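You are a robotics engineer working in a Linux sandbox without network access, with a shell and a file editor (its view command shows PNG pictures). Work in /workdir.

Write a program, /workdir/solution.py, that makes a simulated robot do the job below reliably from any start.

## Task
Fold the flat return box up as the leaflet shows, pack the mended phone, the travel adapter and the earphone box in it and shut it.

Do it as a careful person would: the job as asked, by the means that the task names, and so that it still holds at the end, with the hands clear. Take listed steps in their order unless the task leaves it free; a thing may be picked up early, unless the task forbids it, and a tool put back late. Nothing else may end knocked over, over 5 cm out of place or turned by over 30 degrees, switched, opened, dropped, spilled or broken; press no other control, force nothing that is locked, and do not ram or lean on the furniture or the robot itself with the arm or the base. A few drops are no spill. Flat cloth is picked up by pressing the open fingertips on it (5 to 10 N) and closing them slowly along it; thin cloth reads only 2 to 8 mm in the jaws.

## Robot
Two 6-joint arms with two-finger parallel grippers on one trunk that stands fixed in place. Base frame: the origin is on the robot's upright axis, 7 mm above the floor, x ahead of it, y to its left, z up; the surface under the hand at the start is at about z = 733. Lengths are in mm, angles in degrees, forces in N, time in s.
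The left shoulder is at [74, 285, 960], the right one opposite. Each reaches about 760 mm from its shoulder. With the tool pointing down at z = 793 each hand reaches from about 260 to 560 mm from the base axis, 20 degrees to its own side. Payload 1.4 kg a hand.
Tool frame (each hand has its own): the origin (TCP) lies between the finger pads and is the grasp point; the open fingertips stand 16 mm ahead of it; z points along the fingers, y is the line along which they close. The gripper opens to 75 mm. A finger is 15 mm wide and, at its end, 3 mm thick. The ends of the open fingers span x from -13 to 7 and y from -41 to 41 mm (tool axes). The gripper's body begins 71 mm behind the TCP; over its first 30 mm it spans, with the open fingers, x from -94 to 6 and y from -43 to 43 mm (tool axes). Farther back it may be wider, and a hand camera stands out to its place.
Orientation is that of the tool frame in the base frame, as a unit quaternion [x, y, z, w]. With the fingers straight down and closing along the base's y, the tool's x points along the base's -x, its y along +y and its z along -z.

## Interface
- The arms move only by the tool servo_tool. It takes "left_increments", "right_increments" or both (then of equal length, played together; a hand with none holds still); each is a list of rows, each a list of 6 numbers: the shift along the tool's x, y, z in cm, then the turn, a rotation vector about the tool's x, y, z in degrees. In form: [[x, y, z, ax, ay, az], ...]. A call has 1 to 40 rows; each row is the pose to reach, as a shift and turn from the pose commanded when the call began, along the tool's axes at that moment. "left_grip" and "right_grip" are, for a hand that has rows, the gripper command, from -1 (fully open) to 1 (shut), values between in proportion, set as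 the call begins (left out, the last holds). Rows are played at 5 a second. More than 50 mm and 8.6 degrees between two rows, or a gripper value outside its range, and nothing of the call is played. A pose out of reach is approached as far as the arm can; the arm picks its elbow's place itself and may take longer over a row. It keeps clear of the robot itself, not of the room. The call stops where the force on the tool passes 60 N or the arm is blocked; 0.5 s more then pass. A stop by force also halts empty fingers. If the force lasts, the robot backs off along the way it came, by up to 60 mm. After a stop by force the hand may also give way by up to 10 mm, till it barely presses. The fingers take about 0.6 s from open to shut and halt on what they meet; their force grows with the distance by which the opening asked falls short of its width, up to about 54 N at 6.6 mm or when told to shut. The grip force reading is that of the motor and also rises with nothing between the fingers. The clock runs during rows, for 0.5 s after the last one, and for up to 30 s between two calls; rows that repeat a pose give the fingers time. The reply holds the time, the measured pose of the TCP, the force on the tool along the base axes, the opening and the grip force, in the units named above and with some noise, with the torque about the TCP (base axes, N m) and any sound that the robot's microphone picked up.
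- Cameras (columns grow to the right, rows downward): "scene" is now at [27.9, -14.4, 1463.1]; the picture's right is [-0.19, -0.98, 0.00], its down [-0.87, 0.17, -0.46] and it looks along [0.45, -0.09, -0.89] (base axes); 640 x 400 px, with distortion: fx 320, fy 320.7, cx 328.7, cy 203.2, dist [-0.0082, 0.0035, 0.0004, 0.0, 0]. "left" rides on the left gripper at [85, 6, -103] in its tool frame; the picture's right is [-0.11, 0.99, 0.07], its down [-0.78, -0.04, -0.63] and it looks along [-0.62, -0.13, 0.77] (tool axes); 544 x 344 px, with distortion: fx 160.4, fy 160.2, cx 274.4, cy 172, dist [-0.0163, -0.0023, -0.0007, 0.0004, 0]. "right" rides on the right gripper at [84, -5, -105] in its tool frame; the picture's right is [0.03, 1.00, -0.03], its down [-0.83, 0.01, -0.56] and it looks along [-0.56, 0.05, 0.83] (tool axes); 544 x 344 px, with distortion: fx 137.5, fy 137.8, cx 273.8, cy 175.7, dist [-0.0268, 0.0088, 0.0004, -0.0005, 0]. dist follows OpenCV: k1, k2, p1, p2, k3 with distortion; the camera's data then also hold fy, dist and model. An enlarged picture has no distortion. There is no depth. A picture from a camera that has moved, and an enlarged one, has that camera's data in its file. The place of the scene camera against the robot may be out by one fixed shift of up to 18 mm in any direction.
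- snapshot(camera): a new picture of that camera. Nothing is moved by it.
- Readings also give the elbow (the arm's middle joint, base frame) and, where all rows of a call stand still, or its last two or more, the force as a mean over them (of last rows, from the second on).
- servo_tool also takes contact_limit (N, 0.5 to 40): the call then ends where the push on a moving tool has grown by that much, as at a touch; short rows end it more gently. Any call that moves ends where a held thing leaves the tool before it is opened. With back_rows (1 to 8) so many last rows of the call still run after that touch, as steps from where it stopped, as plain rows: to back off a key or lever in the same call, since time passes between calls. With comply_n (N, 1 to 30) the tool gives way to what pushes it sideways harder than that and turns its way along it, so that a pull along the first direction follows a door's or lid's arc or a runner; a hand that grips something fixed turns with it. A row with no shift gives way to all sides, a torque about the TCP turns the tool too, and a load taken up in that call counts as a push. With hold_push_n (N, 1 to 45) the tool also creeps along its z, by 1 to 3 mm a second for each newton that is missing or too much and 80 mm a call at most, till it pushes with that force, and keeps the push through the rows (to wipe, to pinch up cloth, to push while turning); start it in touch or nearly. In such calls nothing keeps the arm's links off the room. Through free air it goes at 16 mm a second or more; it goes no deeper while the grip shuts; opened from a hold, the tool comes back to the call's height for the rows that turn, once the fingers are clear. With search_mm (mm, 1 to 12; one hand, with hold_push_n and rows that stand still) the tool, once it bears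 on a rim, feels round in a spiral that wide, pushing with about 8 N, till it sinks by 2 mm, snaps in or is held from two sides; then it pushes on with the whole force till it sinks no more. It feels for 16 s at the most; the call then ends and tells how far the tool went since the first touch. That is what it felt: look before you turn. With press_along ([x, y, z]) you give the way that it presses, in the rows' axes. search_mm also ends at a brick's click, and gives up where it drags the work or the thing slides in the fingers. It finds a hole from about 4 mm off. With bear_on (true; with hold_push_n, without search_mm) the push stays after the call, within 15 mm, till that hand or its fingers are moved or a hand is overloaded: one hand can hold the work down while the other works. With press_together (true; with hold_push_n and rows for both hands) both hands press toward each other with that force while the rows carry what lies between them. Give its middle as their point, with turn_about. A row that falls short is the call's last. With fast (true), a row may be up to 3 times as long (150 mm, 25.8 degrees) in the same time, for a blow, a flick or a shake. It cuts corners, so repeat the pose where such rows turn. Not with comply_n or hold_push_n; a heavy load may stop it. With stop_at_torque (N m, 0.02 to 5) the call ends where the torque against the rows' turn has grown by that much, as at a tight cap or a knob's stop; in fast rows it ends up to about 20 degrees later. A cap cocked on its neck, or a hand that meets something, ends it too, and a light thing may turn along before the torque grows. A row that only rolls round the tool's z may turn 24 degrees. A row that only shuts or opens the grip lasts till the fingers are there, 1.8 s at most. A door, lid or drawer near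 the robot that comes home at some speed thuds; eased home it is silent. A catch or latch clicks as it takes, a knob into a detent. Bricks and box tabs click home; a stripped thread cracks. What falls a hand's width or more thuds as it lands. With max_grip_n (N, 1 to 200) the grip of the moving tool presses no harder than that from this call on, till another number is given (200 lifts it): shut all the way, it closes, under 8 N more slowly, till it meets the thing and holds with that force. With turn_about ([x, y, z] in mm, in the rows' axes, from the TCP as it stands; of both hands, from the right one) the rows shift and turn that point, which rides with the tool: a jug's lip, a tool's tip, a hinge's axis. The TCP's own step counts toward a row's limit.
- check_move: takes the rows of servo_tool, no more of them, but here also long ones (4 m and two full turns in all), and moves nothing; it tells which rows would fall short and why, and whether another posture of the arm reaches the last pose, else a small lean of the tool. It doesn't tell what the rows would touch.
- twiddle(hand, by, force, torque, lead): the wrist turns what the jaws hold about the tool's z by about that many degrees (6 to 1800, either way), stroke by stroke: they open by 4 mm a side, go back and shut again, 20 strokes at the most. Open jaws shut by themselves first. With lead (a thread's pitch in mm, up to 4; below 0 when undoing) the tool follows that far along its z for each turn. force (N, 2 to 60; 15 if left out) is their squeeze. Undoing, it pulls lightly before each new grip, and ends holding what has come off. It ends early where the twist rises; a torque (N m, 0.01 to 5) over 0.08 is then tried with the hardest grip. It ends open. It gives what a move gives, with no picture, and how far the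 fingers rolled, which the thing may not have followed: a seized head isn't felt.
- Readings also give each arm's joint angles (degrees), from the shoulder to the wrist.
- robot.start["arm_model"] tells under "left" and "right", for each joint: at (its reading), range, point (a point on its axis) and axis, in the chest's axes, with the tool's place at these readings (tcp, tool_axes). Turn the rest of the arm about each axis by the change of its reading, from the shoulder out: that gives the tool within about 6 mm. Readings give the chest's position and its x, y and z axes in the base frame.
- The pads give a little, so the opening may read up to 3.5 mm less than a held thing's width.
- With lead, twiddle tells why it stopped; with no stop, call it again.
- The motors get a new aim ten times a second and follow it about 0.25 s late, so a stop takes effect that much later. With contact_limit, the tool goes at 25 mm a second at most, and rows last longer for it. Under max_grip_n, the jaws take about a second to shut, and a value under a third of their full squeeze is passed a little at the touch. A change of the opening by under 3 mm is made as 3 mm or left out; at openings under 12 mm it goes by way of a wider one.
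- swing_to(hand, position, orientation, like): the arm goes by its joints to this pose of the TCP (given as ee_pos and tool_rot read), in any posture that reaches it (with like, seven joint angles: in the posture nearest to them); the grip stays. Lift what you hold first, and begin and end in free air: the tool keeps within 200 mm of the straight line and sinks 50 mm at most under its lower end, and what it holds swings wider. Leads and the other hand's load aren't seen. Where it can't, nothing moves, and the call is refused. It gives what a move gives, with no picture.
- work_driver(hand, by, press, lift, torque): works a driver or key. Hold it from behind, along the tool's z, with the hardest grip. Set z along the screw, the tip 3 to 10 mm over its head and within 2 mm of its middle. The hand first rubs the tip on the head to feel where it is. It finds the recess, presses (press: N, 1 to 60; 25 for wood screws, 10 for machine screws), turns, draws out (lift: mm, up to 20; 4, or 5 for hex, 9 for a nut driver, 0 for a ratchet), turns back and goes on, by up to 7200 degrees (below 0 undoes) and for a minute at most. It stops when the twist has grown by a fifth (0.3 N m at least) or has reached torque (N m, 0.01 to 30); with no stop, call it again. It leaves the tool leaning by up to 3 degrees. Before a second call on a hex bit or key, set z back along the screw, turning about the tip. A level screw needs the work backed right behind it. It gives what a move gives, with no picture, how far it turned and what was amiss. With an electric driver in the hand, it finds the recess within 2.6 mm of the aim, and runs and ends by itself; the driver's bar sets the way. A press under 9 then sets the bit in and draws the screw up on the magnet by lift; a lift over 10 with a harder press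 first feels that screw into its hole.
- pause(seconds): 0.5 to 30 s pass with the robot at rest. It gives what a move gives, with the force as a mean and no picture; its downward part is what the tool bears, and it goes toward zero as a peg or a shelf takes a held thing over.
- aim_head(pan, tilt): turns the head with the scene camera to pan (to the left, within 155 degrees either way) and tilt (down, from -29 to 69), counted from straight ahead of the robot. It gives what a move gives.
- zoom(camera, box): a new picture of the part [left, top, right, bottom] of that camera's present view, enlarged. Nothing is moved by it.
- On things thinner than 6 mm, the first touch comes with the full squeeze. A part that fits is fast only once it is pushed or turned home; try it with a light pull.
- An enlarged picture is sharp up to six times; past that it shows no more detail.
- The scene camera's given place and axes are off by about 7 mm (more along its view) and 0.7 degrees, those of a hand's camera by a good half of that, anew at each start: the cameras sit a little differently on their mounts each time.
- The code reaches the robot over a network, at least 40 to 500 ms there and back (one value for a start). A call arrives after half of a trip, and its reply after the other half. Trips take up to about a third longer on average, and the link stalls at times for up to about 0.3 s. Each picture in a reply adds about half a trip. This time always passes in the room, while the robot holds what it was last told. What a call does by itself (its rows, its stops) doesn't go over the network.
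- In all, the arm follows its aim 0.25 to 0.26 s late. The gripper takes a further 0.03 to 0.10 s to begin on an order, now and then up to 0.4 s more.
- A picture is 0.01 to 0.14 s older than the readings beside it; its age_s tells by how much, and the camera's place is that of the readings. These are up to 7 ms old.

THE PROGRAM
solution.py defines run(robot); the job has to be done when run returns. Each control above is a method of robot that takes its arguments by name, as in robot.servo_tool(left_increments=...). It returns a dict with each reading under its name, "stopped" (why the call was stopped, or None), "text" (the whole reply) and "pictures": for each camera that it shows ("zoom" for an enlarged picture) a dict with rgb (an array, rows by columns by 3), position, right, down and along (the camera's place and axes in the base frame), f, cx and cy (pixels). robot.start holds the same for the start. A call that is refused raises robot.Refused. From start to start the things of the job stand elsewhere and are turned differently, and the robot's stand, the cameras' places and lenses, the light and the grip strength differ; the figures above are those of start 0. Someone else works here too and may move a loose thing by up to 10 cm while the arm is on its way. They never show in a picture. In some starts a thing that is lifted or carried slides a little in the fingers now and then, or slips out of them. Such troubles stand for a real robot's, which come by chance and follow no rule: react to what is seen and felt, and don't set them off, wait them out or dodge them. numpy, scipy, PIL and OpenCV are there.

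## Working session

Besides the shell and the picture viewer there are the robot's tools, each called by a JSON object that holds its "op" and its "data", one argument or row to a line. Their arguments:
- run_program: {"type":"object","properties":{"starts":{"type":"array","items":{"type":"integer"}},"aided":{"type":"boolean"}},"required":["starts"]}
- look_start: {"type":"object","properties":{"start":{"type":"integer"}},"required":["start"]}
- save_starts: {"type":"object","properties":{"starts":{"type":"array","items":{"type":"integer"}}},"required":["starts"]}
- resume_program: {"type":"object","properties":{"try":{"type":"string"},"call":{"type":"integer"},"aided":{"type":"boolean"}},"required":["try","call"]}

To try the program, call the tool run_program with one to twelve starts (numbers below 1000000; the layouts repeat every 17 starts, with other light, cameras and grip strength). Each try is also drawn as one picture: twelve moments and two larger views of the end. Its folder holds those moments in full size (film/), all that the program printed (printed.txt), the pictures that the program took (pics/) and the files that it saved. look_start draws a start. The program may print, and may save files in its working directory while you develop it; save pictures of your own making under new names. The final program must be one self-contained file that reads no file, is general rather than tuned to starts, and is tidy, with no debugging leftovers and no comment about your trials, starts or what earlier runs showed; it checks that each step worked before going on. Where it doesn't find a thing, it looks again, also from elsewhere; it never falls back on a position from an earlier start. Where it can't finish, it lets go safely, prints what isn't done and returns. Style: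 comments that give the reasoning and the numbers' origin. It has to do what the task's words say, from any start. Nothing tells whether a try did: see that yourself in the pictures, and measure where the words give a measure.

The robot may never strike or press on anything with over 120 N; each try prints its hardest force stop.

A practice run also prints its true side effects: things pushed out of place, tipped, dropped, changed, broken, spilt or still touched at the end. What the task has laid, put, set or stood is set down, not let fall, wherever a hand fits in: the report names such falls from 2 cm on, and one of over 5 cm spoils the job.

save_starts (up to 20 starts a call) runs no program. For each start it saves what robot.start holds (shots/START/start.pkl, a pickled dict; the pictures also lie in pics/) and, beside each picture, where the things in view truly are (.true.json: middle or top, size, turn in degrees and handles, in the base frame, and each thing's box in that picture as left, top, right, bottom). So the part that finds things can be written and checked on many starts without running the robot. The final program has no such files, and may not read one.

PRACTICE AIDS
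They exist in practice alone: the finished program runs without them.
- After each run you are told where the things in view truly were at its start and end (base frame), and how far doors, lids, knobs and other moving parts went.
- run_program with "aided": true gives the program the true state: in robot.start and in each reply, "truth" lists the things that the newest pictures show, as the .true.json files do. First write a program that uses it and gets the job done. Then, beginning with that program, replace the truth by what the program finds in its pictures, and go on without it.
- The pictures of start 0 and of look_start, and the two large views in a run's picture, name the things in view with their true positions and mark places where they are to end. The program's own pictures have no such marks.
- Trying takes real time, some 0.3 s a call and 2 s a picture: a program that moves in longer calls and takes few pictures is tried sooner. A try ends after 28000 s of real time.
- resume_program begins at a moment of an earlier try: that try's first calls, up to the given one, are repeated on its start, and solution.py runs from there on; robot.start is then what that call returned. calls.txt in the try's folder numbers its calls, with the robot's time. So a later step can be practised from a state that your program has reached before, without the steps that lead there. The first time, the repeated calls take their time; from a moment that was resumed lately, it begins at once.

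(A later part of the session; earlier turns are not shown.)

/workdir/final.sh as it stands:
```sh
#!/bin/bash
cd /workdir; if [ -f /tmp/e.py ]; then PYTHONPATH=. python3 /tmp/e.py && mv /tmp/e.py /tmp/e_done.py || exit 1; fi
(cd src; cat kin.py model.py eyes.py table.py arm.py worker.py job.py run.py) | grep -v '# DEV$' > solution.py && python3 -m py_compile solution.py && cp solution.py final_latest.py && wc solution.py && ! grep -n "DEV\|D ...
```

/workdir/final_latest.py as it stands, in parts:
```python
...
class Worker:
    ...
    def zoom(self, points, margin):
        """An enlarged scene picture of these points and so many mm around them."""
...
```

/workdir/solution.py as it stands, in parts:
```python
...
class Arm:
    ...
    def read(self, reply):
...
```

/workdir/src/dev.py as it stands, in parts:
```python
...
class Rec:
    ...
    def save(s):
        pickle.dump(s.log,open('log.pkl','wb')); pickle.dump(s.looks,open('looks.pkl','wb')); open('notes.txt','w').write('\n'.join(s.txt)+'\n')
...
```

{"op": "resume_program", "data": {
  "try": "runs/145_start117",
  "call": 443,
  "aided": true
}}

```text
start 117: the program ran to its end; ended at 1204 s after 61 calls; force stops 0; side effects: none; picture: runs/152_start117/film.png
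truly, at the start (base frame, mm): flat return box middle [382.0, -148.0, 746.0], turned -109.0 degrees; mended phone middle [547.0, 120.0, 752.0], turned -163.0 degrees; flat return box inside top [383.0, -149.0, 747.0], turned -109.0 degrees; travel adapter middle [264.0, -360.0, 756.0], turned -36.0 degrees; earphone box middle [386.0, -351.0, 754.0], turned -15.0 degrees; flat return box left front ear middle [327.0, -7.0, 746.0], turned to -0.0 degrees (shut 90.0, open 0.0); flat return box inner wall middle [238.0, -99.0, 746.0], turned to -0.0 degrees (shut 90.0, open 0.0); flat return box wall top middle [264.0, -108.0, 746.0], turned to -0.0 degrees (shut 90.0, open 0.0); flat return box front wall middle [290.0, -117.0, 746.0], turned to -0.0 degrees (shut 90.0, open 0.0); flat return box left side middle [419.0, -38.0, 746.0], turned to 0.0 degrees (shut 90.0, open 0.0); flat return box right side middle [344.0, -258.0, 746.0], turned to 0.0 degrees (shut 90.0, open 0.0); flat return box right back ear middle [434.0, -289.0, 746.0], turned to 0.0 degrees (shut 90.0, open 0.0); flat return box right front ear middle [252.0, -226.0, 746.0], turned to -0.0 degrees (shut 90.0, open 0.0); flat return box left back ear middle [510.0, -70.0, 746.0], turned to 0.0 degrees (shut 90.0, open 0.0); flat return box right lid wing middle [527.0, -310.0, 746.0], turned to 0.0 degrees (shut 90.0, open 0.0); flat return box back wall middle [473.0, -180.0, 746.0], turned to -0.0 degrees (shut 90.0, open 0.0)
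truly, at the end (base frame, mm): flat return box middle [437.0, -165.0, 746.0], turned -90.0 degrees; mended phone middle [477.0, -161.0, 755.0], turned 91.0 degrees; flat return box inside top [438.0, -165.0, 747.0], turned -90.0 degrees; travel adapter middle [264.0, -360.0, 756.0], turned -36.0 degrees; earphone box middle [386.0, -351.0, 754.0], turned -15.0 degrees; green charging lead middle [349.0, 471.0, 746.0]; blue charging lead middle [342.0, 254.0, 746.0]; narrow green plug middle [435.0, 401.0, 748.0], turned -119.0 degrees; flat return box right side middle [436.0, -257.0, 770.0], turned to 89.2 degrees (shut 90.0, open 0.0); wide blue plug middle [441.0, 299.0, 749.0], turned -73.0 degrees; flat return box wall top middle [368.0, -164.0, 795.0], turned to 90.7 degrees (shut 90.0, open 0.0); flat return box front wall middle [365.0, -164.0, 770.0], turned to 89.4 degrees (shut 90.0, open 0.0); flat return box inner wall middle [372.0, -165.0, 771.0], turned to 88.4 degrees (shut 90.0, open 0.0); wide green plug middle [457.0, 475.0, 749.0], turned -84.0 degrees; narrow blue plug middle [448.0, 198.0, 748.0], turned -110.0 degrees; flat return box right back ear middle [506.0, -230.0, 771.0], turned to 86.7 degrees (shut 90.0, open 0.0)
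truly, parts that move: flat return box left front ear turns from 90 (shut) to 0 (open) degrees: -0 at the start, -0 to -0 on the way, -0 at the end; flat return box inner wall turns from 90 (shut) to 0 (open) degrees: -0 at the start, -0 to 88.4 on the way, 88.4 at the end; flat return box wall top turns from 90 (shut) to 0 (open) degrees: -0 at the start, -0 to 90.7 on the way, 90.7 at the end; flat return box front wall turns from 90 (shut) to 0 (open) degrees: -0 at the start, -0 to 89.4 on the way, 89.4 at the end; flat return box left side turns from 90 (shut) to 0 (open) degrees: 0 at the start, 0 to 89.3 on the way, 89.3 at the end; flat return box right side turns from 90 (shut) to 0 (open) degrees: 0 at the start, 0 to 91.1 on the way, 89.2 at the end; flat return box right back ear turns from 90 (shut) to 0 (open) degrees: 0 at the start, 0 to 87.2 on the way, 86.7 at the end; flat return box right front ear turns from 90 (shut) to 0 (open) degrees: -0 at the start, -0 to -0 on the way, -0 at the end
```

```bash
cd /workdir && cat $(ls -d runs/*_start117 | tail -1)/notes.txt | cut -c1-150 | grep -v "carry\|park\|look"
```

```text
388  # 13 pack 418,-162,0
392  pinch r -1,-90,28 F -1,0,1 w3 back=36 lid=11 
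393  brought r -1,-90,27 F -1,0,2 w3 
402  scene phone 1.93 2,3,-1
403  closer phone 1.97 -2,3,0
405  hook 54 55 l 265,141,14 F -3,0,4 lw=98 phone@239,155,12 y-134 t10 
406  drawn l 179,182,15 F 3,-2,3 phone@154,195,8 y-135 t0 
407 AGAIN pack it did not hold
410  in box phone 0.16 232,-209,44
413  scene phone 1.93 0,-3,0
414  closer phone 1.97 -1,3,0
416  hand phone 1.66 4,-3,0
423  at item l 150,199,10 F -3,2,1 w64 
424  grip l 150,198,9 F -2,2,0 w50 phone@152,197,8 y-135 t0 
436  low l 40,3,22 F -2,3,0 w49 phone@39,3,18 y91 t18 
438  down l 44,-2,19 F -1,1,9 w49 BOX 4,-5,0 phone@40,3,18 y91 t17 
440  out l 44,1,81 F 0,1,-1 w56 BOX 4,-5,0 phone@40,4,10 y91 t0 
444  in box phone 1.95 0,-1,-1
445  end 
```

```bash
cd /workdir && ./final.sh; python3 - <<'EOF'
import ast,re,collections
s=open('solution.py').read(); t=ast.parse(s)
words=collections.Counter(re.findall(r'[A-Za-z_]\w*',s))
defs=[n.name for n in ast.walk(t) if isinstance(n,(ast.FunctionDef,ast.ClassDef))]+[x.id for n in t.body if isinstance(n,ast.Assign) for x in ast.walk(n) if isinstance(x,ast.Name) and isinstance(x.ctx,ast.Store)]+[a.asname or a.name for n in t.body if isinstance(n,(ast.Import,ast.ImportFrom)) for a in n.names]
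print('unused:',[d for d in defs if words[d]<2])
for f in ast.walk(t):
    if isinstance(f,ast.FunctionDef):
        st={x.id for x in ast.walk(f) if isinstance(x,ast.Name) and isinstance(x.ctx,ast.Store)}|{a.arg for a in f.args.args}; ld={x.id for x in ast.walk(f) if isinstance(x,ast.Name) and isinstance(x.ctx,ast.Load)}
        if st-ld-{'_','self'}: print(f.name,st-ld-{'_','self'})
print('longest line',max(map(len,s.splitlines())))
EOF
grep -n -i "trial\|earlier run\|start [0-9]\|layout\|truth\|open(\|pickle\|print(" solution.py; head -24 solution.py; tail -15 solution.py
```

```text
  1946  14401 110628 solution.py
unused: ['run']
longest line 156
674:        """Degrees to the nearest joint stop, by the reading or in truth."""
1941:            print(f"Gave up {what}: {trouble}.")
1942:            print("Not done: " + ", ".join(rest[0] for rest in steps[done:]) + ".")
1945:        print("The box is folded, packed and shut.")
"""Fold the flat return box as its leaflet shows, pack the phone, the travel adapter and the earphone box, and shut it.

Three things shape the program.
- The arms are soft and their readings are off by millimetres and degrees. So each is calibrated by its own camera on the
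  flat blank, and forces are made by commanding a known distance beyond the goal.
- Folded card springs back: a crease keeps about 0.55 of its bend beyond 10 degrees, more if it is held there. So each
  panel is pushed well past the angle at which it is to stay, while the other hand pins the light sheet down.
- The box is a known die-cut with fifteen creases. That model is fitted to the pictures after each step, which tells both
  where the box is and whether the fold has held. A step that has not is done again.

Lengths are in mm, angles in degrees, forces in N; a pose is a 4 x 4 matrix. Points of the box come from the die-cut.
Headings and leans of a hand are those that keep its body and camera off the raised panels and off the other hand.
"""
import re
from collections import namedtuple
from contextlib import suppress
from itertools import product

import cv2
import numpy as np
from scipy.optimize import differential_evolution
from scipy.spatial.transform import Rotation

# ---------------------------------------------------------------- geometry
        self.let_up(arm, (0, 30 * arm.sign, 60))


def run(robot):
    job = Job(robot)
    steps = job.steps()
    for done, (what, *step) in enumerate(steps):
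        trouble = job.persist(*step)
        if trouble:
            print(f"Gave up {what}: {trouble}.")
            print("Not done: " + ", ".join(rest[0] for rest in steps[done:]) + ".")
            break
    else:
        print("The box is folded, packed and shut.")
    job.withdraw()
```

{"op": "run_program", "data": {
  "starts": [122,123,124,125,126,127,130,131,132,134]
}}

```text
start 122: the program ran to its end; ended at 530 s after 199 calls; force stops 0; side effects: none; picture: runs/153_start122/film.png
truly, at the start (base frame, mm): flat return box middle [366.0, -27.0, 745.0], turned -77.0 degrees; mended phone middle [499.0, 194.0, 753.0], turned 14.0 degrees; flat return box inside top [368.0, -26.0, 747.0], turned -77.0 degrees; travel adapter middle [326.0, -303.0, 755.0], turned 145.0 degrees; earphone box middle [449.0, -251.0, 754.0], turned -85.0 degrees; flat return box left side middle [340.0, 87.0, 745.0], turned to 0.0 degrees (shut 90.0, open 0.0); flat return box left front ear middle [245.0, 65.0, 745.0], turned to -0.0 degrees (shut 90.0, open 0.0); flat return box left back ear middle [434.0, 108.0, 745.0], turned to 0.0 degrees (shut 90.0, open 0.0); flat return box right front ear middle [297.0, -162.0, 745.0], turned to -0.0 degrees (shut 90.0, open 0.0); flat return box front wall middle [272.0, -48.0, 745.0], turned to -0.0 degrees (shut 90.0, open 0.0); flat return box right side middle [392.0, -140.0, 745.0], turned to 0.0 degrees (shut 90.0, open 0.0); flat return box wall top middle [245.0, -54.0, 745.0], turned to -0.0 degrees (shut 90.0, open 0.0); flat return box back wall middle [460.0, -5.0, 745.0], turned to -0.0 degrees (shut 90.0, open 0.0); flat return box inner wall middle [218.0, -60.0, 745.0], turned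 to -0.0 degrees (shut 90.0, open 0.0); flat return box left lid wing middle [528.0, 118.0, 745.0], turned to 0.0 degrees (shut 90.0, open 0.0); flat return box right back ear middle [485.0, -119.0, 745.0], turned to 0.0 degrees (shut 90.0, open 0.0)
truly, at the end (base frame, mm): flat return box middle [428.0, -10.0, 745.0], turned -88.0 degrees; mended phone middle [499.0, 194.0, 753.0], turned 14.0 degrees; flat return box inside top [429.0, -10.0, 747.0], turned -88.0 degrees; travel adapter middle [326.0, -303.0, 755.0], turned 145.0 degrees; earphone box middle [585.0, -95.0, 757.0], turned -140.0 degrees; blue charging lead middle [352.0, 411.0, 746.0]; green charging lead middle [324.0, 507.0, 748.0]; narrow green plug middle [396.0, 512.0, 747.0], turned -29.0 degrees; narrow blue plug middle [452.0, 366.0, 747.0], turned -92.0 degrees; wide blue plug middle [461.0, 454.0, 748.0], turned -98.0 degrees; wide green plug middle [440.0, 517.0, 749.0], turned -88.0 degrees; flat return box left front ear middle [333.0, 98.0, 769.0], turned to -39.2 degrees (shut 90.0, open 0.0); flat return box right front ear middle [362.0, -74.0, 769.0], turned to 90.0 degrees (shut 90.0, open 0.0); flat return box right side middle [431.0, -101.0, 770.0], turned to 90.8 degrees (shut 90.0, open 0.0); flat return box left side middle [425.0, 82.0, 770.0], turned to 89.1 degrees (shut 90.0, open 0.0); charger switch middle [547.0, 587.0, 806.0], slid to 0.0 (shut 0.0, open 14.0)
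truly, parts that move: flat return box left side turns from 90 (shut) to 0 (open) degrees: 0 at the start, 0 to 160.3 on the way, 89.1 at the end; flat return box left front ear turns from 90 (shut) to 0 (open) degrees: -0 at the start, -76.2 to -0 on the way, -39.2 at the end; flat return box left back ear turns from 90 (shut) to 0 (open) degrees: 0 at the start, -76.2 to 0 on the way, -39.2 at the end; flat return box right front ear turns from 90 (shut) to 0 (open) degrees: -0 at the start, -77.3 to 153.7 on the way, 90 at the end; flat return box front wall turns from 90 (shut) to 0 (open) degrees: -0 at the start, -0 to 0.2 on the way, 0.1 at the end; flat return box right side turns from 90 (shut) to 0 (open) degrees: 0 at the start, 0 to 160.6 on the way, 90.8 at the end; flat return box wall top turns from 90 (shut) to 0 (open) degrees: -0 at the start, -0 to -0 on the way, 0 at the end; flat return box back wall turns from 90 (shut) to 0 (open) degrees: -0 at the start, -0.2 to -0 on the way, -0 at the end
Gave up folding the right back ear in: it did not hold.
Not done: folding the right back ear in, folding the left front ear in, folding the left back ear in, rolling the front wall over, folding the back wall up, folding the left wing in, folding the right wing in, standing the box on its floor, folding the flap in, packing the phone, packing the travel adapter, packing the earphone box, shutting the lid.

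start 123: the program ran to its end; ended at 1371 s after 533 calls; force stops 0; side effects: none; picture: runs/153_start123/film.png
truly, at the start (base frame, mm): flat return box middle [418.0, -38.0, 739.0], turned -88.0 degrees; mended phone middle [517.0, 209.0, 746.0], turned -16.0 degrees; flat return box inside top [419.0, -38.0, 741.0], turned -88.0 degrees; travel adapter middle [469.0, -274.0, 749.0], turned 77.0 degrees; earphone box middle [380.0, -263.0, 748.0], turned -22.0 degrees; flat return box right front ear middle [324.0, -157.0, 739.0], turned to -0.0 degrees (shut 90.0, open 0.0); flat return box left front ear middle [316.0, 74.0, 739.0], turned to -0.0 degrees (shut 90.0, open 0.0); flat return box right side middle [422.0, -154.0, 739.0], turned to 0.0 degrees (shut 90.0, open 0.0); flat return box left side middle [414.0, 78.0, 739.0], turned to 0.0 degrees (shut 90.0, open 0.0); flat return box front wall middle [322.0, -41.0, 739.0], turned to -0.0 degrees (shut 90.0, open 0.0); flat return box wall top middle [294.0, -42.0, 739.0], turned to -0.0 degrees (shut 90.0, open 0.0); flat return box inner wall middle [266.0, -43.0, 739.0], turned to -0.0 degrees (shut 90.0, open 0.0); flat return box right back ear middle [518.0, -151.0, 739.0], turned to 0.0 degrees (shut 90.0, open 0.0); narrow blue plug middle [436.0, 229.0, 742.0], turned -76.0 degrees; flat return box left back ear middle [509.0, 81.0, 739.0], turned to 0.0 degrees (shut 90.0, open 0.0); blue charging lead middle [332.0, 285.0, 740.0]
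truly, at the end (base frame, mm): flat return box middle [386.0, 32.0, 739.0], turned -98.0 degrees; flat return box inside top [388.0, 32.0, 741.0], turned -98.0 degrees; green charging lead middle [350.0, 464.0, 740.0]; blue charging lead middle [332.0, 285.0, 740.0]; narrow green plug middle [419.0, 409.0, 742.0], turned -117.0 degrees; wide blue plug middle [431.0, 330.0, 742.0], turned -90.0 degrees; wide green plug middle [474.0, 462.0, 742.0], turned -85.0 degrees; narrow blue plug middle [436.0, 229.0, 742.0], turned -76.0 degrees; flat return box left side middle [399.0, 123.0, 764.0], turned to 90.1 degrees (shut 90.0, open 0.0); flat return box left lid wing middle [403.0, 115.0, 767.0], turned to 100.1 degrees (shut 90.0, open 0.0); flat return box right side middle [373.0, -58.0, 764.0], turned to 91.5 degrees (shut 90.0, open 0.0); flat return box right lid wing middle [379.0, -53.0, 766.0], turned to 95.5 degrees (shut 90.0, open 0.0); flat return box wall top middle [318.0, 42.0, 788.0], turned to 92.4 degrees (shut 90.0, open 0.0); flat return box front wall middle [315.0, 42.0, 764.0], turned to 89.4 degrees (shut 90.0, open 0.0); flat return box inner wall middle [322.0, 41.0, 764.0], turned to 86.7 degrees (shut 90.0, open 0.0); flat return box lid flap middle [327.0, 41.0, 762.0], turned to 84.5 degrees (shut 90.0, open 0.0)
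truly, parts that move: flat return box right front ear turns from 90 (shut) to 0 (open) degrees: -0 at the start, -78.3 to 145.7 on the way, 89.6 at the end; flat return box left front ear turns from 90 (shut) to 0 (open) degrees: -0 at the start, -78.9 to 151 on the way, 89.6 at the end; flat return box right side turns from 90 (shut) to 0 (open) degrees: 0 at the start, 0 to 161 on the way, 91.5 at the end; flat return box left side turns from 90 (shut) to 0 (open) degrees: 0 at the start, 0 to 161.3 on the way, 90.1 at the end; flat return box front wall turns from 90 (shut) to 0 (open) degrees: -0 at the start, -0 to 90.6 on the way, 89.4 at the end; flat return box wall top turns from 90 (shut) to 0 (open) degrees: -0 at the start, -0 to 98.4 on the way, 92.4 at the end; flat return box inner wall turns from 90 (shut) to 0 (open) degrees: -0 at the start, -0 to 100.6 on the way, 86.7 at the end; flat return box right back ear turns from 90 (shut) to 0 (open) degrees: 0 at the start, -78.3 to 149.7 on the way, 89.5 at the end
The box is folded, packed and shut.

start 124: the program ran to its end; ended at 1187 s after 487 calls; force stops 0; side effects: none; picture: runs/153_start124/film.png
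truly, at the start (base frame, mm): flat return box middle [364.0, 8.0, 745.0], turned -112.0 degrees; mended phone middle [567.0, 168.0, 752.0], turned 152.0 degrees; flat return box inside top [366.0, 7.0, 746.0], turned -112.0 degrees; travel adapter middle [549.0, -271.0, 755.0], turned -110.0 degrees; earphone box middle [350.0, -296.0, 753.0], turned 165.0 degrees; green charging lead middle [330.0, 478.0, 746.0]; wide green plug middle [426.0, 515.0, 748.0], turned -97.0 degrees; narrow green plug middle [435.0, 473.0, 747.0], turned -51.0 degrees; blue charging lead middle [346.0, 339.0, 746.0]; wide blue plug middle [444.0, 345.0, 748.0], turned -96.0 degrees; narrow blue plug middle [455.0, 324.0, 747.0], turned -91.0 degrees; flat return box right side middle [320.0, -99.0, 745.0], turned to 0.0 degrees (shut 90.0, open 0.0); charger switch middle [598.0, 553.0, 806.0], slid to 0.0 (shut 0.0, open 14.0); flat return box right back ear middle [409.0, -136.0, 745.0], turned to 0.0 degrees (shut 90.0, open 0.0); flat return box right front ear middle [230.0, -62.0, 745.0], turned to -0.0 degrees (shut 90.0, open 0.0); flat return box right lid wing middle [500.0, -162.0, 745.0], turned to 0.0 degrees (shut 90.0, open 0.0)
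truly, at the end (base frame, mm): flat return box middle [380.0, -5.0, 745.0], turned -84.0 degrees; flat return box inside top [381.0, -5.0, 746.0], turned -84.0 degrees; blue charging lead middle [346.0, 339.0, 746.0]; green charging lead middle [330.0, 478.0, 746.0]; wide blue plug middle [444.0, 345.0, 748.0], turned -96.0 degrees; narrow blue plug middle [455.0, 324.0, 747.0], turned -91.0 degrees; narrow green plug middle [435.0, 473.0, 747.0], turned -51.0 degrees; wide green plug middle [426.0, 515.0, 748.0], turned -97.0 degrees; flat return box left side middle [370.0, 86.0, 770.0], turned to 90.1 degrees (shut 90.0, open 0.0); flat return box left lid wing middle [376.0, 81.0, 772.0], turned to 92.6 degrees (shut 90.0, open 0.0); flat return box right side middle [389.0, -96.0, 770.0], turned to 89.7 degrees (shut 90.0, open 0.0); flat return box left front ear middle [305.0, 50.0, 769.0], turned to 89.6 degrees (shut 90.0, open 0.0); flat return box right lid wing middle [394.0, -90.0, 772.0], turned to 94.2 degrees (shut 90.0, open 0.0); flat return box left back ear middle [441.0, 65.0, 769.0], turned to 89.4 degrees (shut 90.0, open 0.0); flat return box wall top middle [312.0, -12.0, 794.0], turned to 91.8 degrees (shut 90.0, open 0.0); flat return box front wall middle [308.0, -13.0, 770.0], turned to 89.4 degrees (shut 90.0, open 0.0)
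truly, parts that move: flat return box right side turns from 90 (shut) to 0 (open) degrees: 0 at the start, 0 to 160 on the way, 89.7 at the end; charger switch slides from 0 (shut) to 14 (open) mm: 0 at the start, 0 to 0 on the way, 0 at the end; flat return box right back ear turns from 90 (shut) to 0 (open) degrees: 0 at the start, -75.3 to 151.9 on the way, 89.4 at the end; flat return box right front ear turns from 90 (shut) to 0 (open) degrees: -0 at the start, -75.3 to 151.6 on the way, 89.6 at the end; flat return box right lid wing turns from 90 (shut) to 0 (open) degrees: 0 at the start, 0 to 162.6 on the way, 94.2 at the end; flat return box left front ear turns from 90 (shut) to 0 (open) degrees: -0 at the start, -75.7 to 152.6 on the way, 89.6 at the end; flat return box left side turns from 90 (shut) to 0 (open) degrees: 0 at the start, 0 to 160.1 on the way, 90.1 at the end; flat return box front wall turns from 90 (shut) to 0 (open) degrees: -0 at the start, -0 to 90.6 on the way, 89.4 at the end
The box is folded, packed and shut.

start 125: the program ran to its end; ended at 1313 s after 505 calls; force stops 0; side effects: none; picture: runs/153_start125/film.png
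truly, at the start (base frame, mm): flat return box middle [432.0, -137.0, 743.0], turned -69.0 degrees; mended phone middle [506.0, 188.0, 749.0], turned -26.0 degrees; flat return box inside top [433.0, -136.0, 744.0], turned -69.0 degrees; travel adapter middle [682.0, -329.0, 753.0], turned 2.0 degrees; earphone box middle [479.0, -406.0, 752.0], turned 35.0 degrees; flat return box right front ear middle [383.0, -280.0, 743.0], turned to -0.0 degrees (shut 90.0, open 0.0); flat return box left front ear middle [299.0, -64.0, 743.0], turned to -0.0 degrees (shut 90.0, open 0.0); flat return box left side middle [390.0, -29.0, 743.0], turned to 0.0 degrees (shut 90.0, open 0.0); flat return box right side middle [474.0, -245.0, 743.0], turned to 0.0 degrees (shut 90.0, open 0.0); flat return box wall top middle [316.0, -182.0, 743.0], turned to -0.0 degrees (shut 90.0, open 0.0); flat return box inner wall middle [290.0, -192.0, 743.0], turned to -0.0 degrees (shut 90.0, open 0.0); flat return box front wall middle [342.0, -172.0, 743.0], turned to -0.0 degrees (shut 90.0, open 0.0); flat return box left back ear middle [479.0, 6.0, 743.0], turned to 0.0 degrees (shut 90.0, open 0.0); flat return box right back ear middle [563.0, -211.0, 743.0], turned to 0.0 degrees (shut 90.0, open 0.0); flat return box back wall middle [522.0, -102.0, 743.0], turned to -0.0 degrees (shut 90.0, open 0.0); flat return box left lid wing middle [571.0, 30.0, 743.0], turned to 0.0 degrees (shut 90.0, open 0.0)
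truly, at the end (base frame, mm): flat return box middle [401.0, -6.0, 743.0], turned -88.0 degrees; blue charging lead middle [388.0, 311.0, 745.0]; green charging lead middle [441.0, 388.0, 743.0]; wide blue plug middle [485.0, 333.0, 746.0], turned -92.0 degrees; narrow blue plug middle [498.0, 301.0, 745.0], turned -78.0 degrees; wide green plug middle [494.0, 476.0, 746.0], turned -60.0 degrees; flat return box left side middle [398.0, 85.0, 767.0], turned to 90.0 degrees (shut 90.0, open 0.0); flat return box left lid wing middle [402.0, 78.0, 773.0], turned to 96.9 degrees (shut 90.0, open 0.0); flat return box right front ear middle [335.0, -71.0, 768.0], turned to 89.6 degrees (shut 90.0, open 0.0); flat return box right side middle [404.0, -98.0, 767.0], turned to 89.3 degrees (shut 90.0, open 0.0); flat return box right lid wing middle [408.0, -92.0, 773.0], turned to 93.8 degrees (shut 90.0, open 0.0); narrow green plug middle [563.0, 410.0, 745.0], turned -56.0 degrees; flat return box wall top middle [332.0, -9.0, 792.0], turned to 81.9 degrees (shut 90.0, open 0.0); flat return box left back ear middle [467.0, 60.0, 767.0], turned to 89.4 degrees (shut 90.0, open 0.0); flat return box front wall middle [329.0, -9.0, 767.0], turned to 89.5 degrees (shut 90.0, open 0.0); flat return box lid flap middle [341.0, -8.0, 771.0], turned to 86.8 degrees (shut 90.0, open 0.0)
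truly, parts that move: flat return box right front ear turns from 90 (shut) to 0 (open) degrees: -0 at the start, -75.5 to 151.1 on the way, 89.6 at the end; flat return box left front ear turns from 90 (shut) to 0 (open) degrees: -0 at the start, -77.5 to 144.4 on the way, 89.6 at the end; flat return box left side turns from 90 (shut) to 0 (open) degrees: 0 at the start, 0 to 160.7 on the way, 90 at the end; flat return box right side turns from 90 (shut) to 0 (open) degrees: 0 at the start, 0 to 160.1 on the way, 89.3 at the end; flat return box wall top turns from 90 (shut) to 0 (open) degrees: -0 at the start, -0 to 98.6 on the way, 81.9 at the end; flat return box inner wall turns from 90 (shut) to 0 (open) degrees: -0 at the start, -0 to 107.7 on the way, 97.2 at the end; flat return box front wall turns from 90 (shut) to 0 (open) degrees: -0 at the start, -0 to 90.8 on the way, 89.5 at the end; flat return box left back ear turns from 90 (shut) to 0 (open) degrees: 0 at the start, -77.4 to 149.8 on the way, 89.4 at the end
The box is folded, packed and shut.

start 126: the program ran to its end; ended at 1344 s after 510 calls; force stops 0; side effects: none; picture: runs/153_start126/film.png
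truly, at the start (base frame, mm): flat return box middle [437.0, 18.0, 733.0], turned -103.0 degrees; mended phone middle [503.0, 202.0, 740.0], turned 167.0 degrees; flat return box inside top [439.0, 18.0, 734.0], turned -103.0 degrees; travel adapter middle [687.0, -179.0, 742.0], turned -153.0 degrees; earphone box middle [605.0, -236.0, 741.0], turned -75.0 degrees; flat return box right side middle [411.0, -95.0, 733.0], turned to 0.0 degrees (shut 90.0, open 0.0); flat return box right front ear middle [316.0, -73.0, 733.0], turned to -0.0 degrees (shut 90.0, open 0.0); flat return box right back ear middle [504.0, -117.0, 733.0], turned to 0.0 degrees (shut 90.0, open 0.0); green charging lead middle [430.0, 409.0, 734.0]; flat return box front wall middle [343.0, 40.0, 733.0], turned to -0.0 degrees (shut 90.0, open 0.0); flat return box wall top middle [316.0, 47.0, 733.0], turned to -0.0 degrees (shut 90.0, open 0.0); flat return box inner wall middle [290.0, 53.0, 733.0], turned to -0.0 degrees (shut 90.0, open 0.0); blue charging lead middle [435.0, 321.0, 734.0]; flat return box right lid wing middle [598.0, -128.0, 733.0], turned to 0.0 degrees (shut 90.0, open 0.0); flat return box back wall middle [531.0, -4.0, 733.0], turned to -0.0 degrees (shut 90.0, open 0.0); wide green plug middle [518.0, 488.0, 736.0], turned -82.0 degrees
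truly, at the end (base frame, mm): flat return box middle [412.0, -7.0, 733.0], turned -89.0 degrees; green charging lead middle [430.0, 409.0, 734.0]; blue charging lead middle [435.0, 321.0, 734.0]; wide blue plug middle [525.0, 399.0, 736.0], turned -72.0 degrees; narrow green plug middle [541.0, 365.0, 735.0], turned -67.0 degrees; wide green plug middle [518.0, 488.0, 736.0], turned -82.0 degrees; narrow blue plug middle [549.0, 281.0, 735.0], turned -89.0 degrees; flat return box right side middle [414.0, -98.0, 757.0], turned to 91.3 degrees (shut 90.0, open 0.0); flat return box left side middle [409.0, 85.0, 757.0], turned to 90.0 degrees (shut 90.0, open 0.0); flat return box right lid wing middle [418.0, -92.0, 763.0], turned to 93.6 degrees (shut 90.0, open 0.0); flat return box left lid wing middle [414.0, 78.0, 763.0], turned to 96.3 degrees (shut 90.0, open 0.0); flat return box wall top middle [343.0, -8.0, 782.0], turned to 93.7 degrees (shut 90.0, open 0.0); flat return box front wall middle [340.0, -8.0, 757.0], turned to 89.4 degrees (shut 90.0, open 0.0); flat return box left back ear middle [479.0, 59.0, 757.0], turned to 89.4 degrees (shut 90.0, open 0.0); flat return box lid flap middle [352.0, -8.0, 760.0], turned to 86.5 degrees (shut 90.0, open 0.0); flat return box inner wall middle [347.0, -8.0, 757.0], turned to 85.5 degrees (shut 90.0, open 0.0)
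truly, parts that move: flat return box right side turns from 90 (shut) to 0 (open) degrees: 0 at the start, 0 to 160.4 on the way, 91.3 at the end; flat return box right front ear turns from 90 (shut) to 0 (open) degrees: -0 at the start, -76.6 to 150.8 on the way, 89.6 at the end; flat return box right back ear turns from 90 (shut) to 0 (open) degrees: 0 at the start, -76.6 to 146.7 on the way, 89.5 at the end; flat return box front wall turns from 90 (shut) to 0 (open) degrees: -0 at the start, -0 to 90.6 on the way, 89.4 at the end; flat return box wall top turns from 90 (shut) to 0 (open) degrees: -0 at the start, -0 to 98.5 on the way, 93.7 at the end; flat return box inner wall turns from 90 (shut) to 0 (open) degrees: -0 at the start, -0 to 108.2 on the way, 85.5 at the end; flat return box right lid wing turns from 90 (shut) to 0 (open) degrees: 0 at the start, 0 to 161.2 on the way, 93.6 at the end; flat return box back wall turns from 90 (shut) to 0 (open) degrees: -0 at the start, -0.8 to 90.5 on the way, 87.5 at the end
The box is folded, packed and shut.

start 127: the program ran to its end; ended at 1341 s after 482 calls; force stops 0; side effects: none; picture: runs/153_start127/film.png
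truly, at the start (base frame, mm): flat return box middle [481.0, -49.0, 745.0], turned -111.0 degrees; mended phone middle [455.0, 188.0, 753.0], turned -151.0 degrees; flat return box inside top [482.0, -50.0, 747.0], turned -111.0 degrees; travel adapter middle [500.0, -334.0, 755.0], turned 76.0 degrees; earphone box middle [405.0, -290.0, 754.0], turned 10.0 degrees; flat return box inner wall middle [340.0, 6.0, 745.0], turned to -0.0 degrees (shut 90.0, open 0.0); flat return box wall top middle [365.0, -4.0, 745.0], turned to -0.0 degrees (shut 90.0, open 0.0); flat return box left front ear middle [432.0, 94.0, 745.0], turned to -0.0 degrees (shut 90.0, open 0.0); flat return box front wall middle [391.0, -14.0, 745.0], turned to -0.0 degrees (shut 90.0, open 0.0); flat return box right side middle [439.0, -157.0, 745.0], turned to 0.0 degrees (shut 90.0, open 0.0); flat return box right front ear middle [348.0, -122.0, 745.0], turned to -0.0 degrees (shut 90.0, open 0.0); flat return box left side middle [523.0, 59.0, 745.0], turned to 0.0 degrees (shut 90.0, open 0.0); flat return box right back ear middle [528.0, -192.0, 745.0], turned to 0.0 degrees (shut 90.0, open 0.0); blue charging lead middle [382.0, 326.0, 746.0]; narrow blue plug middle [461.0, 300.0, 748.0], turned -76.0 degrees; flat return box right lid wing middle [620.0, -217.0, 745.0], turned to 0.0 degrees (shut 90.0, open 0.0)
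truly, at the end (base frame, mm): flat return box middle [409.0, 30.0, 745.0], turned -90.0 degrees; green charging lead middle [346.0, 399.0, 746.0]; blue charging lead middle [382.0, 326.0, 746.0]; wide green plug middle [436.0, 457.0, 748.0], turned -67.0 degrees; narrow green plug middle [450.0, 420.0, 748.0], turned -64.0 degrees; narrow blue plug middle [461.0, 300.0, 748.0], turned -76.0 degrees; wide blue plug middle [506.0, 339.0, 748.0], turned -92.0 degrees; flat return box left front ear middle [340.0, 92.0, 770.0], turned to 89.6 degrees (shut 90.0, open 0.0); flat return box left side middle [409.0, 121.0, 770.0], turned to 89.9 degrees (shut 90.0, open 0.0); flat return box left lid wing middle [413.0, 114.0, 776.0], turned to 97.1 degrees (shut 90.0, open 0.0); flat return box wall top middle [340.0, 30.0, 795.0], turned to 82.3 degrees (shut 90.0, open 0.0); flat return box right side middle [408.0, -61.0, 770.0], turned to 91.4 degrees (shut 90.0, open 0.0); flat return box right lid wing middle [412.0, -56.0, 776.0], turned to 94.8 degrees (shut 90.0, open 0.0); flat return box front wall middle [337.0, 30.0, 770.0], turned to 89.5 degrees (shut 90.0, open 0.0); flat return box lid flap middle [348.0, 30.0, 775.0], turned to 87.4 degrees (shut 90.0, open 0.0); flat return box inner wall middle [344.0, 30.0, 771.0], turned to 96.8 degrees (shut 90.0, open 0.0)
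truly, parts that move: flat return box inner wall turns from 90 (shut) to 0 (open) degrees: -0 at the start, -0 to 108 on the way, 96.8 at the end; flat return box wall top turns from 90 (shut) to 0 (open) degrees: -0 at the start, -0 to 98.5 on the way, 82.3 at the end; flat return box left front ear turns from 90 (shut) to 0 (open) degrees: -0 at the start, -77 to 149.2 on the way, 89.6 at the end; flat return box front wall turns from 90 (shut) to 0 (open) degrees: -0 at the start, -0 to 90.6 on the way, 89.5 at the end; flat return box right side turns from 90 (shut) to 0 (open) degrees: 0 at the start, 0 to 160.5 on the way, 91.4 at the end; flat return box right front ear turns from 90 (shut) to 0 (open) degrees: -0 at the start, -76.8 to 150.4 on the way, 89.6 at the end; flat return box left side turns from 90 (shut) to 0 (open) degrees: 0 at the start, 0 to 160.5 on the way, 89.9 at the end; flat return box right back ear turns from 90 (shut) to 0 (open) degrees: 0 at the start, -76.8 to 152.9 on the way, 89.5 at the end
The box is folded, packed and shut.

start 130: the program ran to its end; ended at 1290 s after 574 calls; force stops 0; side effects: none; picture: runs/153_start130/film.png
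truly, at the start (base frame, mm): flat return box middle [421.0, -94.0, 750.0], turned -89.0 degrees; mended phone middle [589.0, 217.0, 757.0], turned -1.0 degrees; flat return box inside top [423.0, -94.0, 752.0], turned -89.0 degrees; travel adapter middle [514.0, -287.0, 759.0], turned -6.0 degrees; earphone box middle [317.0, -340.0, 759.0], turned 3.0 degrees; flat return box left front ear middle [322.0, 20.0, 750.0], turned to -0.0 degrees (shut 90.0, open 0.0); flat return box right front ear middle [326.0, -212.0, 750.0], turned to -0.0 degrees (shut 90.0, open 0.0); flat return box inner wall middle [270.0, -97.0, 750.0], turned to -0.0 degrees (shut 90.0, open 0.0); flat return box wall top middle [297.0, -96.0, 750.0], turned to -0.0 degrees (shut 90.0, open 0.0); flat return box front wall middle [325.0, -96.0, 750.0], turned to -0.0 degrees (shut 90.0, open 0.0); flat return box left side middle [419.0, 22.0, 750.0], turned to 0.0 degrees (shut 90.0, open 0.0); flat return box right side middle [424.0, -210.0, 750.0], turned to 0.0 degrees (shut 90.0, open 0.0); flat return box right back ear middle [519.0, -208.0, 750.0], turned to 0.0 degrees (shut 90.0, open 0.0); flat return box left back ear middle [515.0, 24.0, 750.0], turned to 0.0 degrees (shut 90.0, open 0.0); flat return box back wall middle [518.0, -92.0, 750.0], turned to -0.0 degrees (shut 90.0, open 0.0); flat return box right lid wing middle [614.0, -196.0, 750.0], turned to 0.0 degrees (shut 90.0, open 0.0)
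truly, at the end (base frame, mm): flat return box middle [401.0, 6.0, 750.0], turned -98.0 degrees; blue charging lead middle [398.0, 370.0, 751.0]; green charging lead middle [345.0, 506.0, 751.0]; narrow green plug middle [455.0, 434.0, 752.0], turned -115.0 degrees; narrow blue plug middle [494.0, 354.0, 752.0], turned -75.0 degrees; wide blue plug middle [510.0, 406.0, 753.0], turned -80.0 degrees; flat return box left side middle [413.0, 97.0, 775.0], turned to 89.9 degrees (shut 90.0, open 0.0); flat return box right side middle [388.0, -85.0, 775.0], turned to 89.7 degrees (shut 90.0, open 0.0); flat return box left lid wing middle [417.0, 91.0, 777.0], turned to 91.0 degrees (shut 90.0, open 0.0); flat return box right lid wing middle [394.0, -81.0, 777.0], turned to 91.2 degrees (shut 90.0, open 0.0); flat return box right front ear middle [324.0, -47.0, 775.0], turned to 89.6 degrees (shut 90.0, open 0.0); flat return box wall top middle [333.0, 15.0, 799.0], turned to 90.8 degrees (shut 90.0, open 0.0); flat return box front wall middle [329.0, 16.0, 775.0], turned to 89.4 degrees (shut 90.0, open 0.0); flat return box inner wall middle [336.0, 15.0, 775.0], turned to 88.3 degrees (shut 90.0, open 0.0); flat return box lid flap middle [341.0, 14.0, 772.0], turned to 84.4 degrees (shut 90.0, open 0.0); flat return box right back ear middle [460.0, -67.0, 775.0], turned to 89.4 degrees (shut 90.0, open 0.0)
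truly, parts that move: flat return box left front ear turns from 90 (shut) to 0 (open) degrees: -0 at the start, -76.5 to 149.7 on the way, 89.6 at the end; flat return box right front ear turns from 90 (shut) to 0 (open) degrees: -0 at the start, -77 to 152 on the way, 89.6 at the end; flat return box inner wall turns from 90 (shut) to 0 (open) degrees: -0 at the start, -0 to 108 on the way, 88.3 at the end; flat return box wall top turns from 90 (shut) to 0 (open) degrees: -0 at the start, -0 to 98.3 on the way, 90.8 at the end; flat return box front wall turns from 90 (shut) to 0 (open) degrees: -0 at the start, -0 to 90.6 on the way, 89.4 at the end; flat return box left side turns from 90 (shut) to 0 (open) degrees: 0 at the start, 0 to 160.3 on the way, 89.9 at the end; flat return box right side turns from 90 (shut) to 0 (open) degrees: 0 at the start, 0 to 160.5 on the way, 89.7 at the end; flat return box right back ear turns from 90 (shut) to 0 (open) degrees: 0 at the start, -77 to 148.3 on the way, 89.4 at the end
The box is folded, packed and shut.

start 131: the program ran to its end; ended at 1319 s after 517 calls; force stops 0; side effects: none; picture: runs/153_start131/film.png
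truly, at the start (base frame, mm): flat return box middle [414.0, -1.0, 746.0], turned -96.0 degrees; mended phone middle [294.0, 243.0, 752.0], turned -109.0 degrees; flat return box inside top [416.0, -1.0, 747.0], turned -96.0 degrees; travel adapter middle [595.0, -258.0, 755.0], turned -102.0 degrees; earphone box middle [371.0, -306.0, 754.0], turned 121.0 degrees; flat return box right side middle [403.0, -116.0, 746.0], turned to 0.0 degrees (shut 90.0, open 0.0); flat return box right front ear middle [306.0, -107.0, 746.0], turned to -0.0 degrees (shut 90.0, open 0.0); flat return box right back ear middle [498.0, -125.0, 746.0], turned to 0.0 degrees (shut 90.0, open 0.0); flat return box inner wall middle [263.0, 14.0, 746.0], turned to -0.0 degrees (shut 90.0, open 0.0); flat return box wall top middle [291.0, 11.0, 746.0], turned to -0.0 degrees (shut 90.0, open 0.0); flat return box front wall middle [318.0, 9.0, 746.0], turned to -0.0 degrees (shut 90.0, open 0.0); flat return box left front ear middle [328.0, 124.0, 746.0], turned to -0.0 degrees (shut 90.0, open 0.0); flat return box back wall middle [510.0, -10.0, 746.0], turned to -0.0 degrees (shut 90.0, open 0.0); flat return box left side middle [425.0, 115.0, 746.0], turned to 0.0 degrees (shut 90.0, open 0.0); flat return box right lid wing middle [593.0, -124.0, 746.0], turned to 0.0 degrees (shut 90.0, open 0.0); flat return box lid middle [600.0, -19.0, 746.0], turned to -0.0 degrees (shut 90.0, open 0.0)
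truly, at the end (base frame, mm): flat return box inside top [400.0, -16.0, 747.0], turned -86.0 degrees; blue charging lead middle [310.0, 362.0, 747.0]; green charging lead middle [352.0, 411.0, 749.0]; narrow blue plug middle [389.0, 301.0, 748.0], turned -112.0 degrees; wide blue plug middle [424.0, 393.0, 749.0], turned -64.0 degrees; narrow green plug middle [429.0, 503.0, 748.0], turned -28.0 degrees; flat return box right side middle [404.0, -107.0, 771.0], turned to 91.2 degrees (shut 90.0, open 0.0); flat return box right lid wing middle [409.0, -102.0, 773.0], turned to 94.3 degrees (shut 90.0, open 0.0); charger switch middle [529.0, 576.0, 807.0], slid to 0.0 (shut 0.0, open 14.0); flat return box left side middle [392.0, 75.0, 771.0], turned to 90.1 degrees (shut 90.0, open 0.0); flat return box left lid wing middle [397.0, 69.0, 773.0], turned to 95.5 degrees (shut 90.0, open 0.0); flat return box left front ear middle [326.0, 41.0, 770.0], turned to 89.6 degrees (shut 90.0, open 0.0); flat return box wall top middle [330.0, -21.0, 795.0], turned to 93.7 degrees (shut 90.0, open 0.0); flat return box front wall middle [326.0, -21.0, 771.0], turned to 89.4 degrees (shut 90.0, open 0.0); flat return box inner wall middle [333.0, -21.0, 770.0], turned to 85.5 degrees (shut 90.0, open 0.0); flat return box lid flap middle [338.0, -20.0, 768.0], turned to 84.4 degrees (shut 90.0, open 0.0)
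truly, parts that move: flat return box right side turns from 90 (shut) to 0 (open) degrees: 0 at the start, 0 to 160.4 on the way, 91.2 at the end; flat return box right front ear turns from 90 (shut) to 0 (open) degrees: -0 at the start, -76.7 to 140.7 on the way, 89.6 at the end; flat return box right back ear turns from 90 (shut) to 0 (open) degrees: 0 at the start, -76.6 to 151.5 on the way, 89.5 at the end; flat return box inner wall turns from 90 (shut) to 0 (open) degrees: -0 at the start, -0 to 108.8 on the way, 85.5 at the end; flat return box wall top turns from 90 (shut) to 0 (open) degrees: -0 at the start, -0 to 98.5 on the way, 93.7 at the end; flat return box front wall turns from 90 (shut) to 0 (open) degrees: -0 at the start, -0 to 90.6 on the way, 89.4 at the end; flat return box left front ear turns from 90 (shut) to 0 (open) degrees: -0 at the start, -78.8 to 151.5 on the way, 89.6 at the end; flat return box back wall turns from 90 (shut) to 0 (open) degrees: -0 at the start, -0.9 to 90.5 on the way, 87.6 at the end
The box is folded, packed and shut.

start 132: the program ran to its end; ended at 1194 s after 465 calls; force stops 0; side effects: none; picture: runs/153_start132/film.png
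truly, at the start (base frame, mm): flat return box middle [441.0, -67.0, 732.0], turned -99.0 degrees; mended phone middle [381.0, 206.0, 738.0], turned -147.0 degrees; flat return box inside top [443.0, -67.0, 733.0], turned -99.0 degrees; travel adapter middle [469.0, -325.0, 742.0], turned 67.0 degrees; earphone box middle [300.0, -314.0, 740.0], turned 157.0 degrees; flat return box inner wall middle [292.0, -43.0, 732.0], turned to -0.0 degrees (shut 90.0, open 0.0); flat return box wall top middle [319.0, -47.0, 732.0], turned to -0.0 degrees (shut 90.0, open 0.0); flat return box left front ear middle [363.0, 63.0, 732.0], turned to -0.0 degrees (shut 90.0, open 0.0); flat return box front wall middle [346.0, -52.0, 732.0], turned to -0.0 degrees (shut 90.0, open 0.0); flat return box right front ear middle [327.0, -166.0, 732.0], turned to -0.0 degrees (shut 90.0, open 0.0); flat return box right side middle [423.0, -181.0, 732.0], turned to 0.0 degrees (shut 90.0, open 0.0); flat return box left side middle [459.0, 48.0, 732.0], turned to 0.0 degrees (shut 90.0, open 0.0); flat return box right back ear middle [518.0, -196.0, 732.0], turned to 0.0 degrees (shut 90.0, open 0.0); flat return box back wall middle [536.0, -82.0, 732.0], turned to -0.0 degrees (shut 90.0, open 0.0); flat return box left back ear middle [554.0, 33.0, 732.0], turned to 0.0 degrees (shut 90.0, open 0.0); narrow blue plug middle [431.0, 274.0, 734.0], turned -105.0 degrees
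truly, at the end (base frame, mm): flat return box middle [409.0, 3.0, 732.0], turned -91.0 degrees; flat return box inside top [411.0, 3.0, 733.0], turned -91.0 degrees; blue charging lead middle [335.0, 340.0, 732.0]; green charging lead middle [372.0, 465.0, 732.0]; wide blue plug middle [410.0, 305.0, 735.0], turned -155.0 degrees; narrow blue plug middle [431.0, 274.0, 734.0], turned -105.0 degrees; narrow green plug middle [474.0, 433.0, 734.0], turned -81.0 degrees; wide green plug middle [477.0, 471.0, 735.0], turned -111.0 degrees; flat return box left side middle [411.0, 95.0, 756.0], turned to 90.3 degrees (shut 90.0, open 0.0); flat return box right side middle [408.0, -88.0, 756.0], turned to 90.5 degrees (shut 90.0, open 0.0); flat return box left lid wing middle [416.0, 87.0, 759.0], turned to 99.6 degrees (shut 90.0, open 0.0); flat return box right lid wing middle [413.0, -82.0, 759.0], turned to 95.4 degrees (shut 90.0, open 0.0); flat return box wall top middle [341.0, 5.0, 781.0], turned to 92.5 degrees (shut 90.0, open 0.0); charger switch middle [627.0, 488.0, 793.0], slid to 0.0 (shut 0.0, open 14.0); flat return box front wall middle [338.0, 5.0, 756.0], turned to 89.4 degrees (shut 90.0, open 0.0); flat return box left back ear middle [479.0, 66.0, 756.0], turned to 89.5 degrees (shut 90.0, open 0.0)
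truly, parts that move: flat return box inner wall turns from 90 (shut) to 0 (open) degrees: -0 at the start, -0 to 106.7 on the way, 86.6 at the end; flat return box wall top turns from 90 (shut) to 0 (open) degrees: -0 at the start, -0 to 98.3 on the way, 92.5 at the end; flat return box left front ear turns from 90 (shut) to 0 (open) degrees: -0 at the start, -78.5 to 148.7 on the way, 89.6 at the end; flat return box front wall turns from 90 (shut) to 0 (open) degrees: -0 at the start, -0 to 90.6 on the way, 89.4 at the end; flat return box right front ear turns from 90 (shut) to 0 (open) degrees: -0 at the start, -78.3 to 151.2 on the way, 89.6 at the end; flat return box right side turns from 90 (shut) to 0 (open) degrees: 0 at the start, 0 to 160.9 on the way, 90.5 at the end; flat return box left side turns from 90 (shut) to 0 (open) degrees: 0 at the start, 0 to 160.9 on the way, 90.3 at the end; flat return box right back ear turns from 90 (shut) to 0 (open) degrees: 0 at the start, -78.3 to 149 on the way, 89.5 at the end
The box is folded, packed and shut.

start 134: the program ran to its end; ended at 1682 s after 647 calls; force stops 0; side effects: none; picture: runs/153_start134/film.png
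truly, at the start (base frame, mm): flat return box middle [382.0, -148.0, 746.0], turned -109.0 degrees; mended phone middle [547.0, 120.0, 752.0], turned -163.0 degrees; flat return box inside top [383.0, -149.0, 747.0], turned -109.0 degrees; travel adapter middle [264.0, -360.0, 756.0], turned -36.0 degrees; earphone box middle [386.0, -351.0, 754.0], turned -15.0 degrees; flat return box left front ear middle [327.0, -7.0, 746.0], turned to -0.0 degrees (shut 90.0, open 0.0); flat return box inner wall middle [238.0, -99.0, 746.0], turned to -0.0 degrees (shut 90.0, open 0.0); flat return box wall top middle [264.0, -108.0, 746.0], turned to -0.0 degrees (shut 90.0, open 0.0); flat return box front wall middle [290.0, -117.0, 746.0], turned to -0.0 degrees (shut 90.0, open 0.0); flat return box left side middle [419.0, -38.0, 746.0], turned to 0.0 degrees (shut 90.0, open 0.0); flat return box right front ear middle [252.0, -226.0, 746.0], turned to -0.0 degrees (shut 90.0, open 0.0); flat return box right side middle [344.0, -258.0, 746.0], turned to 0.0 degrees (shut 90.0, open 0.0); flat return box right back ear middle [434.0, -289.0, 746.0], turned to 0.0 degrees (shut 90.0, open 0.0); flat return box left back ear middle [510.0, -70.0, 746.0], turned to 0.0 degrees (shut 90.0, open 0.0); blue charging lead middle [342.0, 254.0, 746.0]; narrow blue plug middle [448.0, 198.0, 748.0], turned -111.0 degrees
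truly, at the end (base frame, mm): flat return box middle [375.0, 56.0, 746.0], turned -93.0 degrees; flat return box inside top [377.0, 56.0, 747.0], turned -93.0 degrees; green charging lead middle [345.0, 469.0, 746.0]; blue charging lead middle [342.0, 254.0, 746.0]; narrow green plug middle [434.0, 401.0, 748.0], turned -119.0 degrees; wide blue plug middle [441.0, 299.0, 749.0], turned -72.0 degrees; wide green plug middle [451.0, 469.0, 749.0], turned -85.0 degrees; flat return box left side middle [380.0, 147.0, 770.0], turned to 90.8 degrees (shut 90.0, open 0.0); flat return box left lid wing middle [385.0, 142.0, 773.0], turned to 90.3 degrees (shut 90.0, open 0.0); narrow blue plug middle [448.0, 198.0, 748.0], turned -111.0 degrees; flat return box wall top middle [307.0, 59.0, 795.0], turned to 91.0 degrees (shut 90.0, open 0.0); flat return box front wall middle [304.0, 60.0, 770.0], turned to 89.4 degrees (shut 90.0, open 0.0); flat return box inner wall middle [311.0, 59.0, 771.0], turned to 88.2 degrees (shut 90.0, open 0.0); flat return box lid flap middle [315.0, 59.0, 768.0], turned to 84.6 degrees (shut 90.0, open 0.0); flat return box lid middle [382.0, 55.0, 792.0], turned to 95.1 degrees (shut 90.0, open 0.0); flat return box right side middle [371.0, -36.0, 770.0], turned to 89.7 degrees (shut 90.0, open 0.0)
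truly, parts that move: flat return box left front ear turns from 90 (shut) to 0 (open) degrees: -0 at the start, -77.7 to 150.7 on the way, 89.6 at the end; flat return box inner wall turns from 90 (shut) to 0 (open) degrees: -0 at the start, -0 to 107.6 on the way, 88.2 at the end; flat return box wall top turns from 90 (shut) to 0 (open) degrees: -0 at the start, -0 to 98.1 on the way, 91 at the end; flat return box front wall turns from 90 (shut) to 0 (open) degrees: -0 at the start, -0 to 90.5 on the way, 89.4 at the end; flat return box left side turns from 90 (shut) to 0 (open) degrees: 0 at the start, 0 to 160.7 on the way, 90.8 at the end; flat return box right front ear turns from 90 (shut) to 0 (open) degrees: -0 at the start, -77.7 to 153.8 on the way, 89.6 at the end; flat return box right side turns from 90 (shut) to 0 (open) degrees: 0 at the start, 0 to 160.7 on the way, 89.7 at the end; flat return box right back ear turns from 90 (shut) to 0 (open) degrees: 0 at the start, -77.7 to 149.8 on the way, 89.4 at the end
The box is folded, packed and shut.
```

```bash
cd /workdir && python3 - <<'EOF'
import glob
from PIL import Image, ImageDraw
S=[123,124,125,126,127,130,131,132,134]
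im=Image.new('RGB',(3*480,3*300))
for i,s in enumerate(S):
    f=sorted(glob.glob(f'runs/153_start{s}/pics/*zoom.png'),key=lambda f:int(f.split('/')[-1].split('_')[0]))[-1]
    p=Image.open(f).convert('RGB'); p.thumbnail((480,300)); ImageDraw.Draw(p).text((4,4),str(s),fill='yellow'); im.paste(p,(i%3*480,i//3*300))
im.save('pics/ends.png')
EOF
```

```text
(no output)
```

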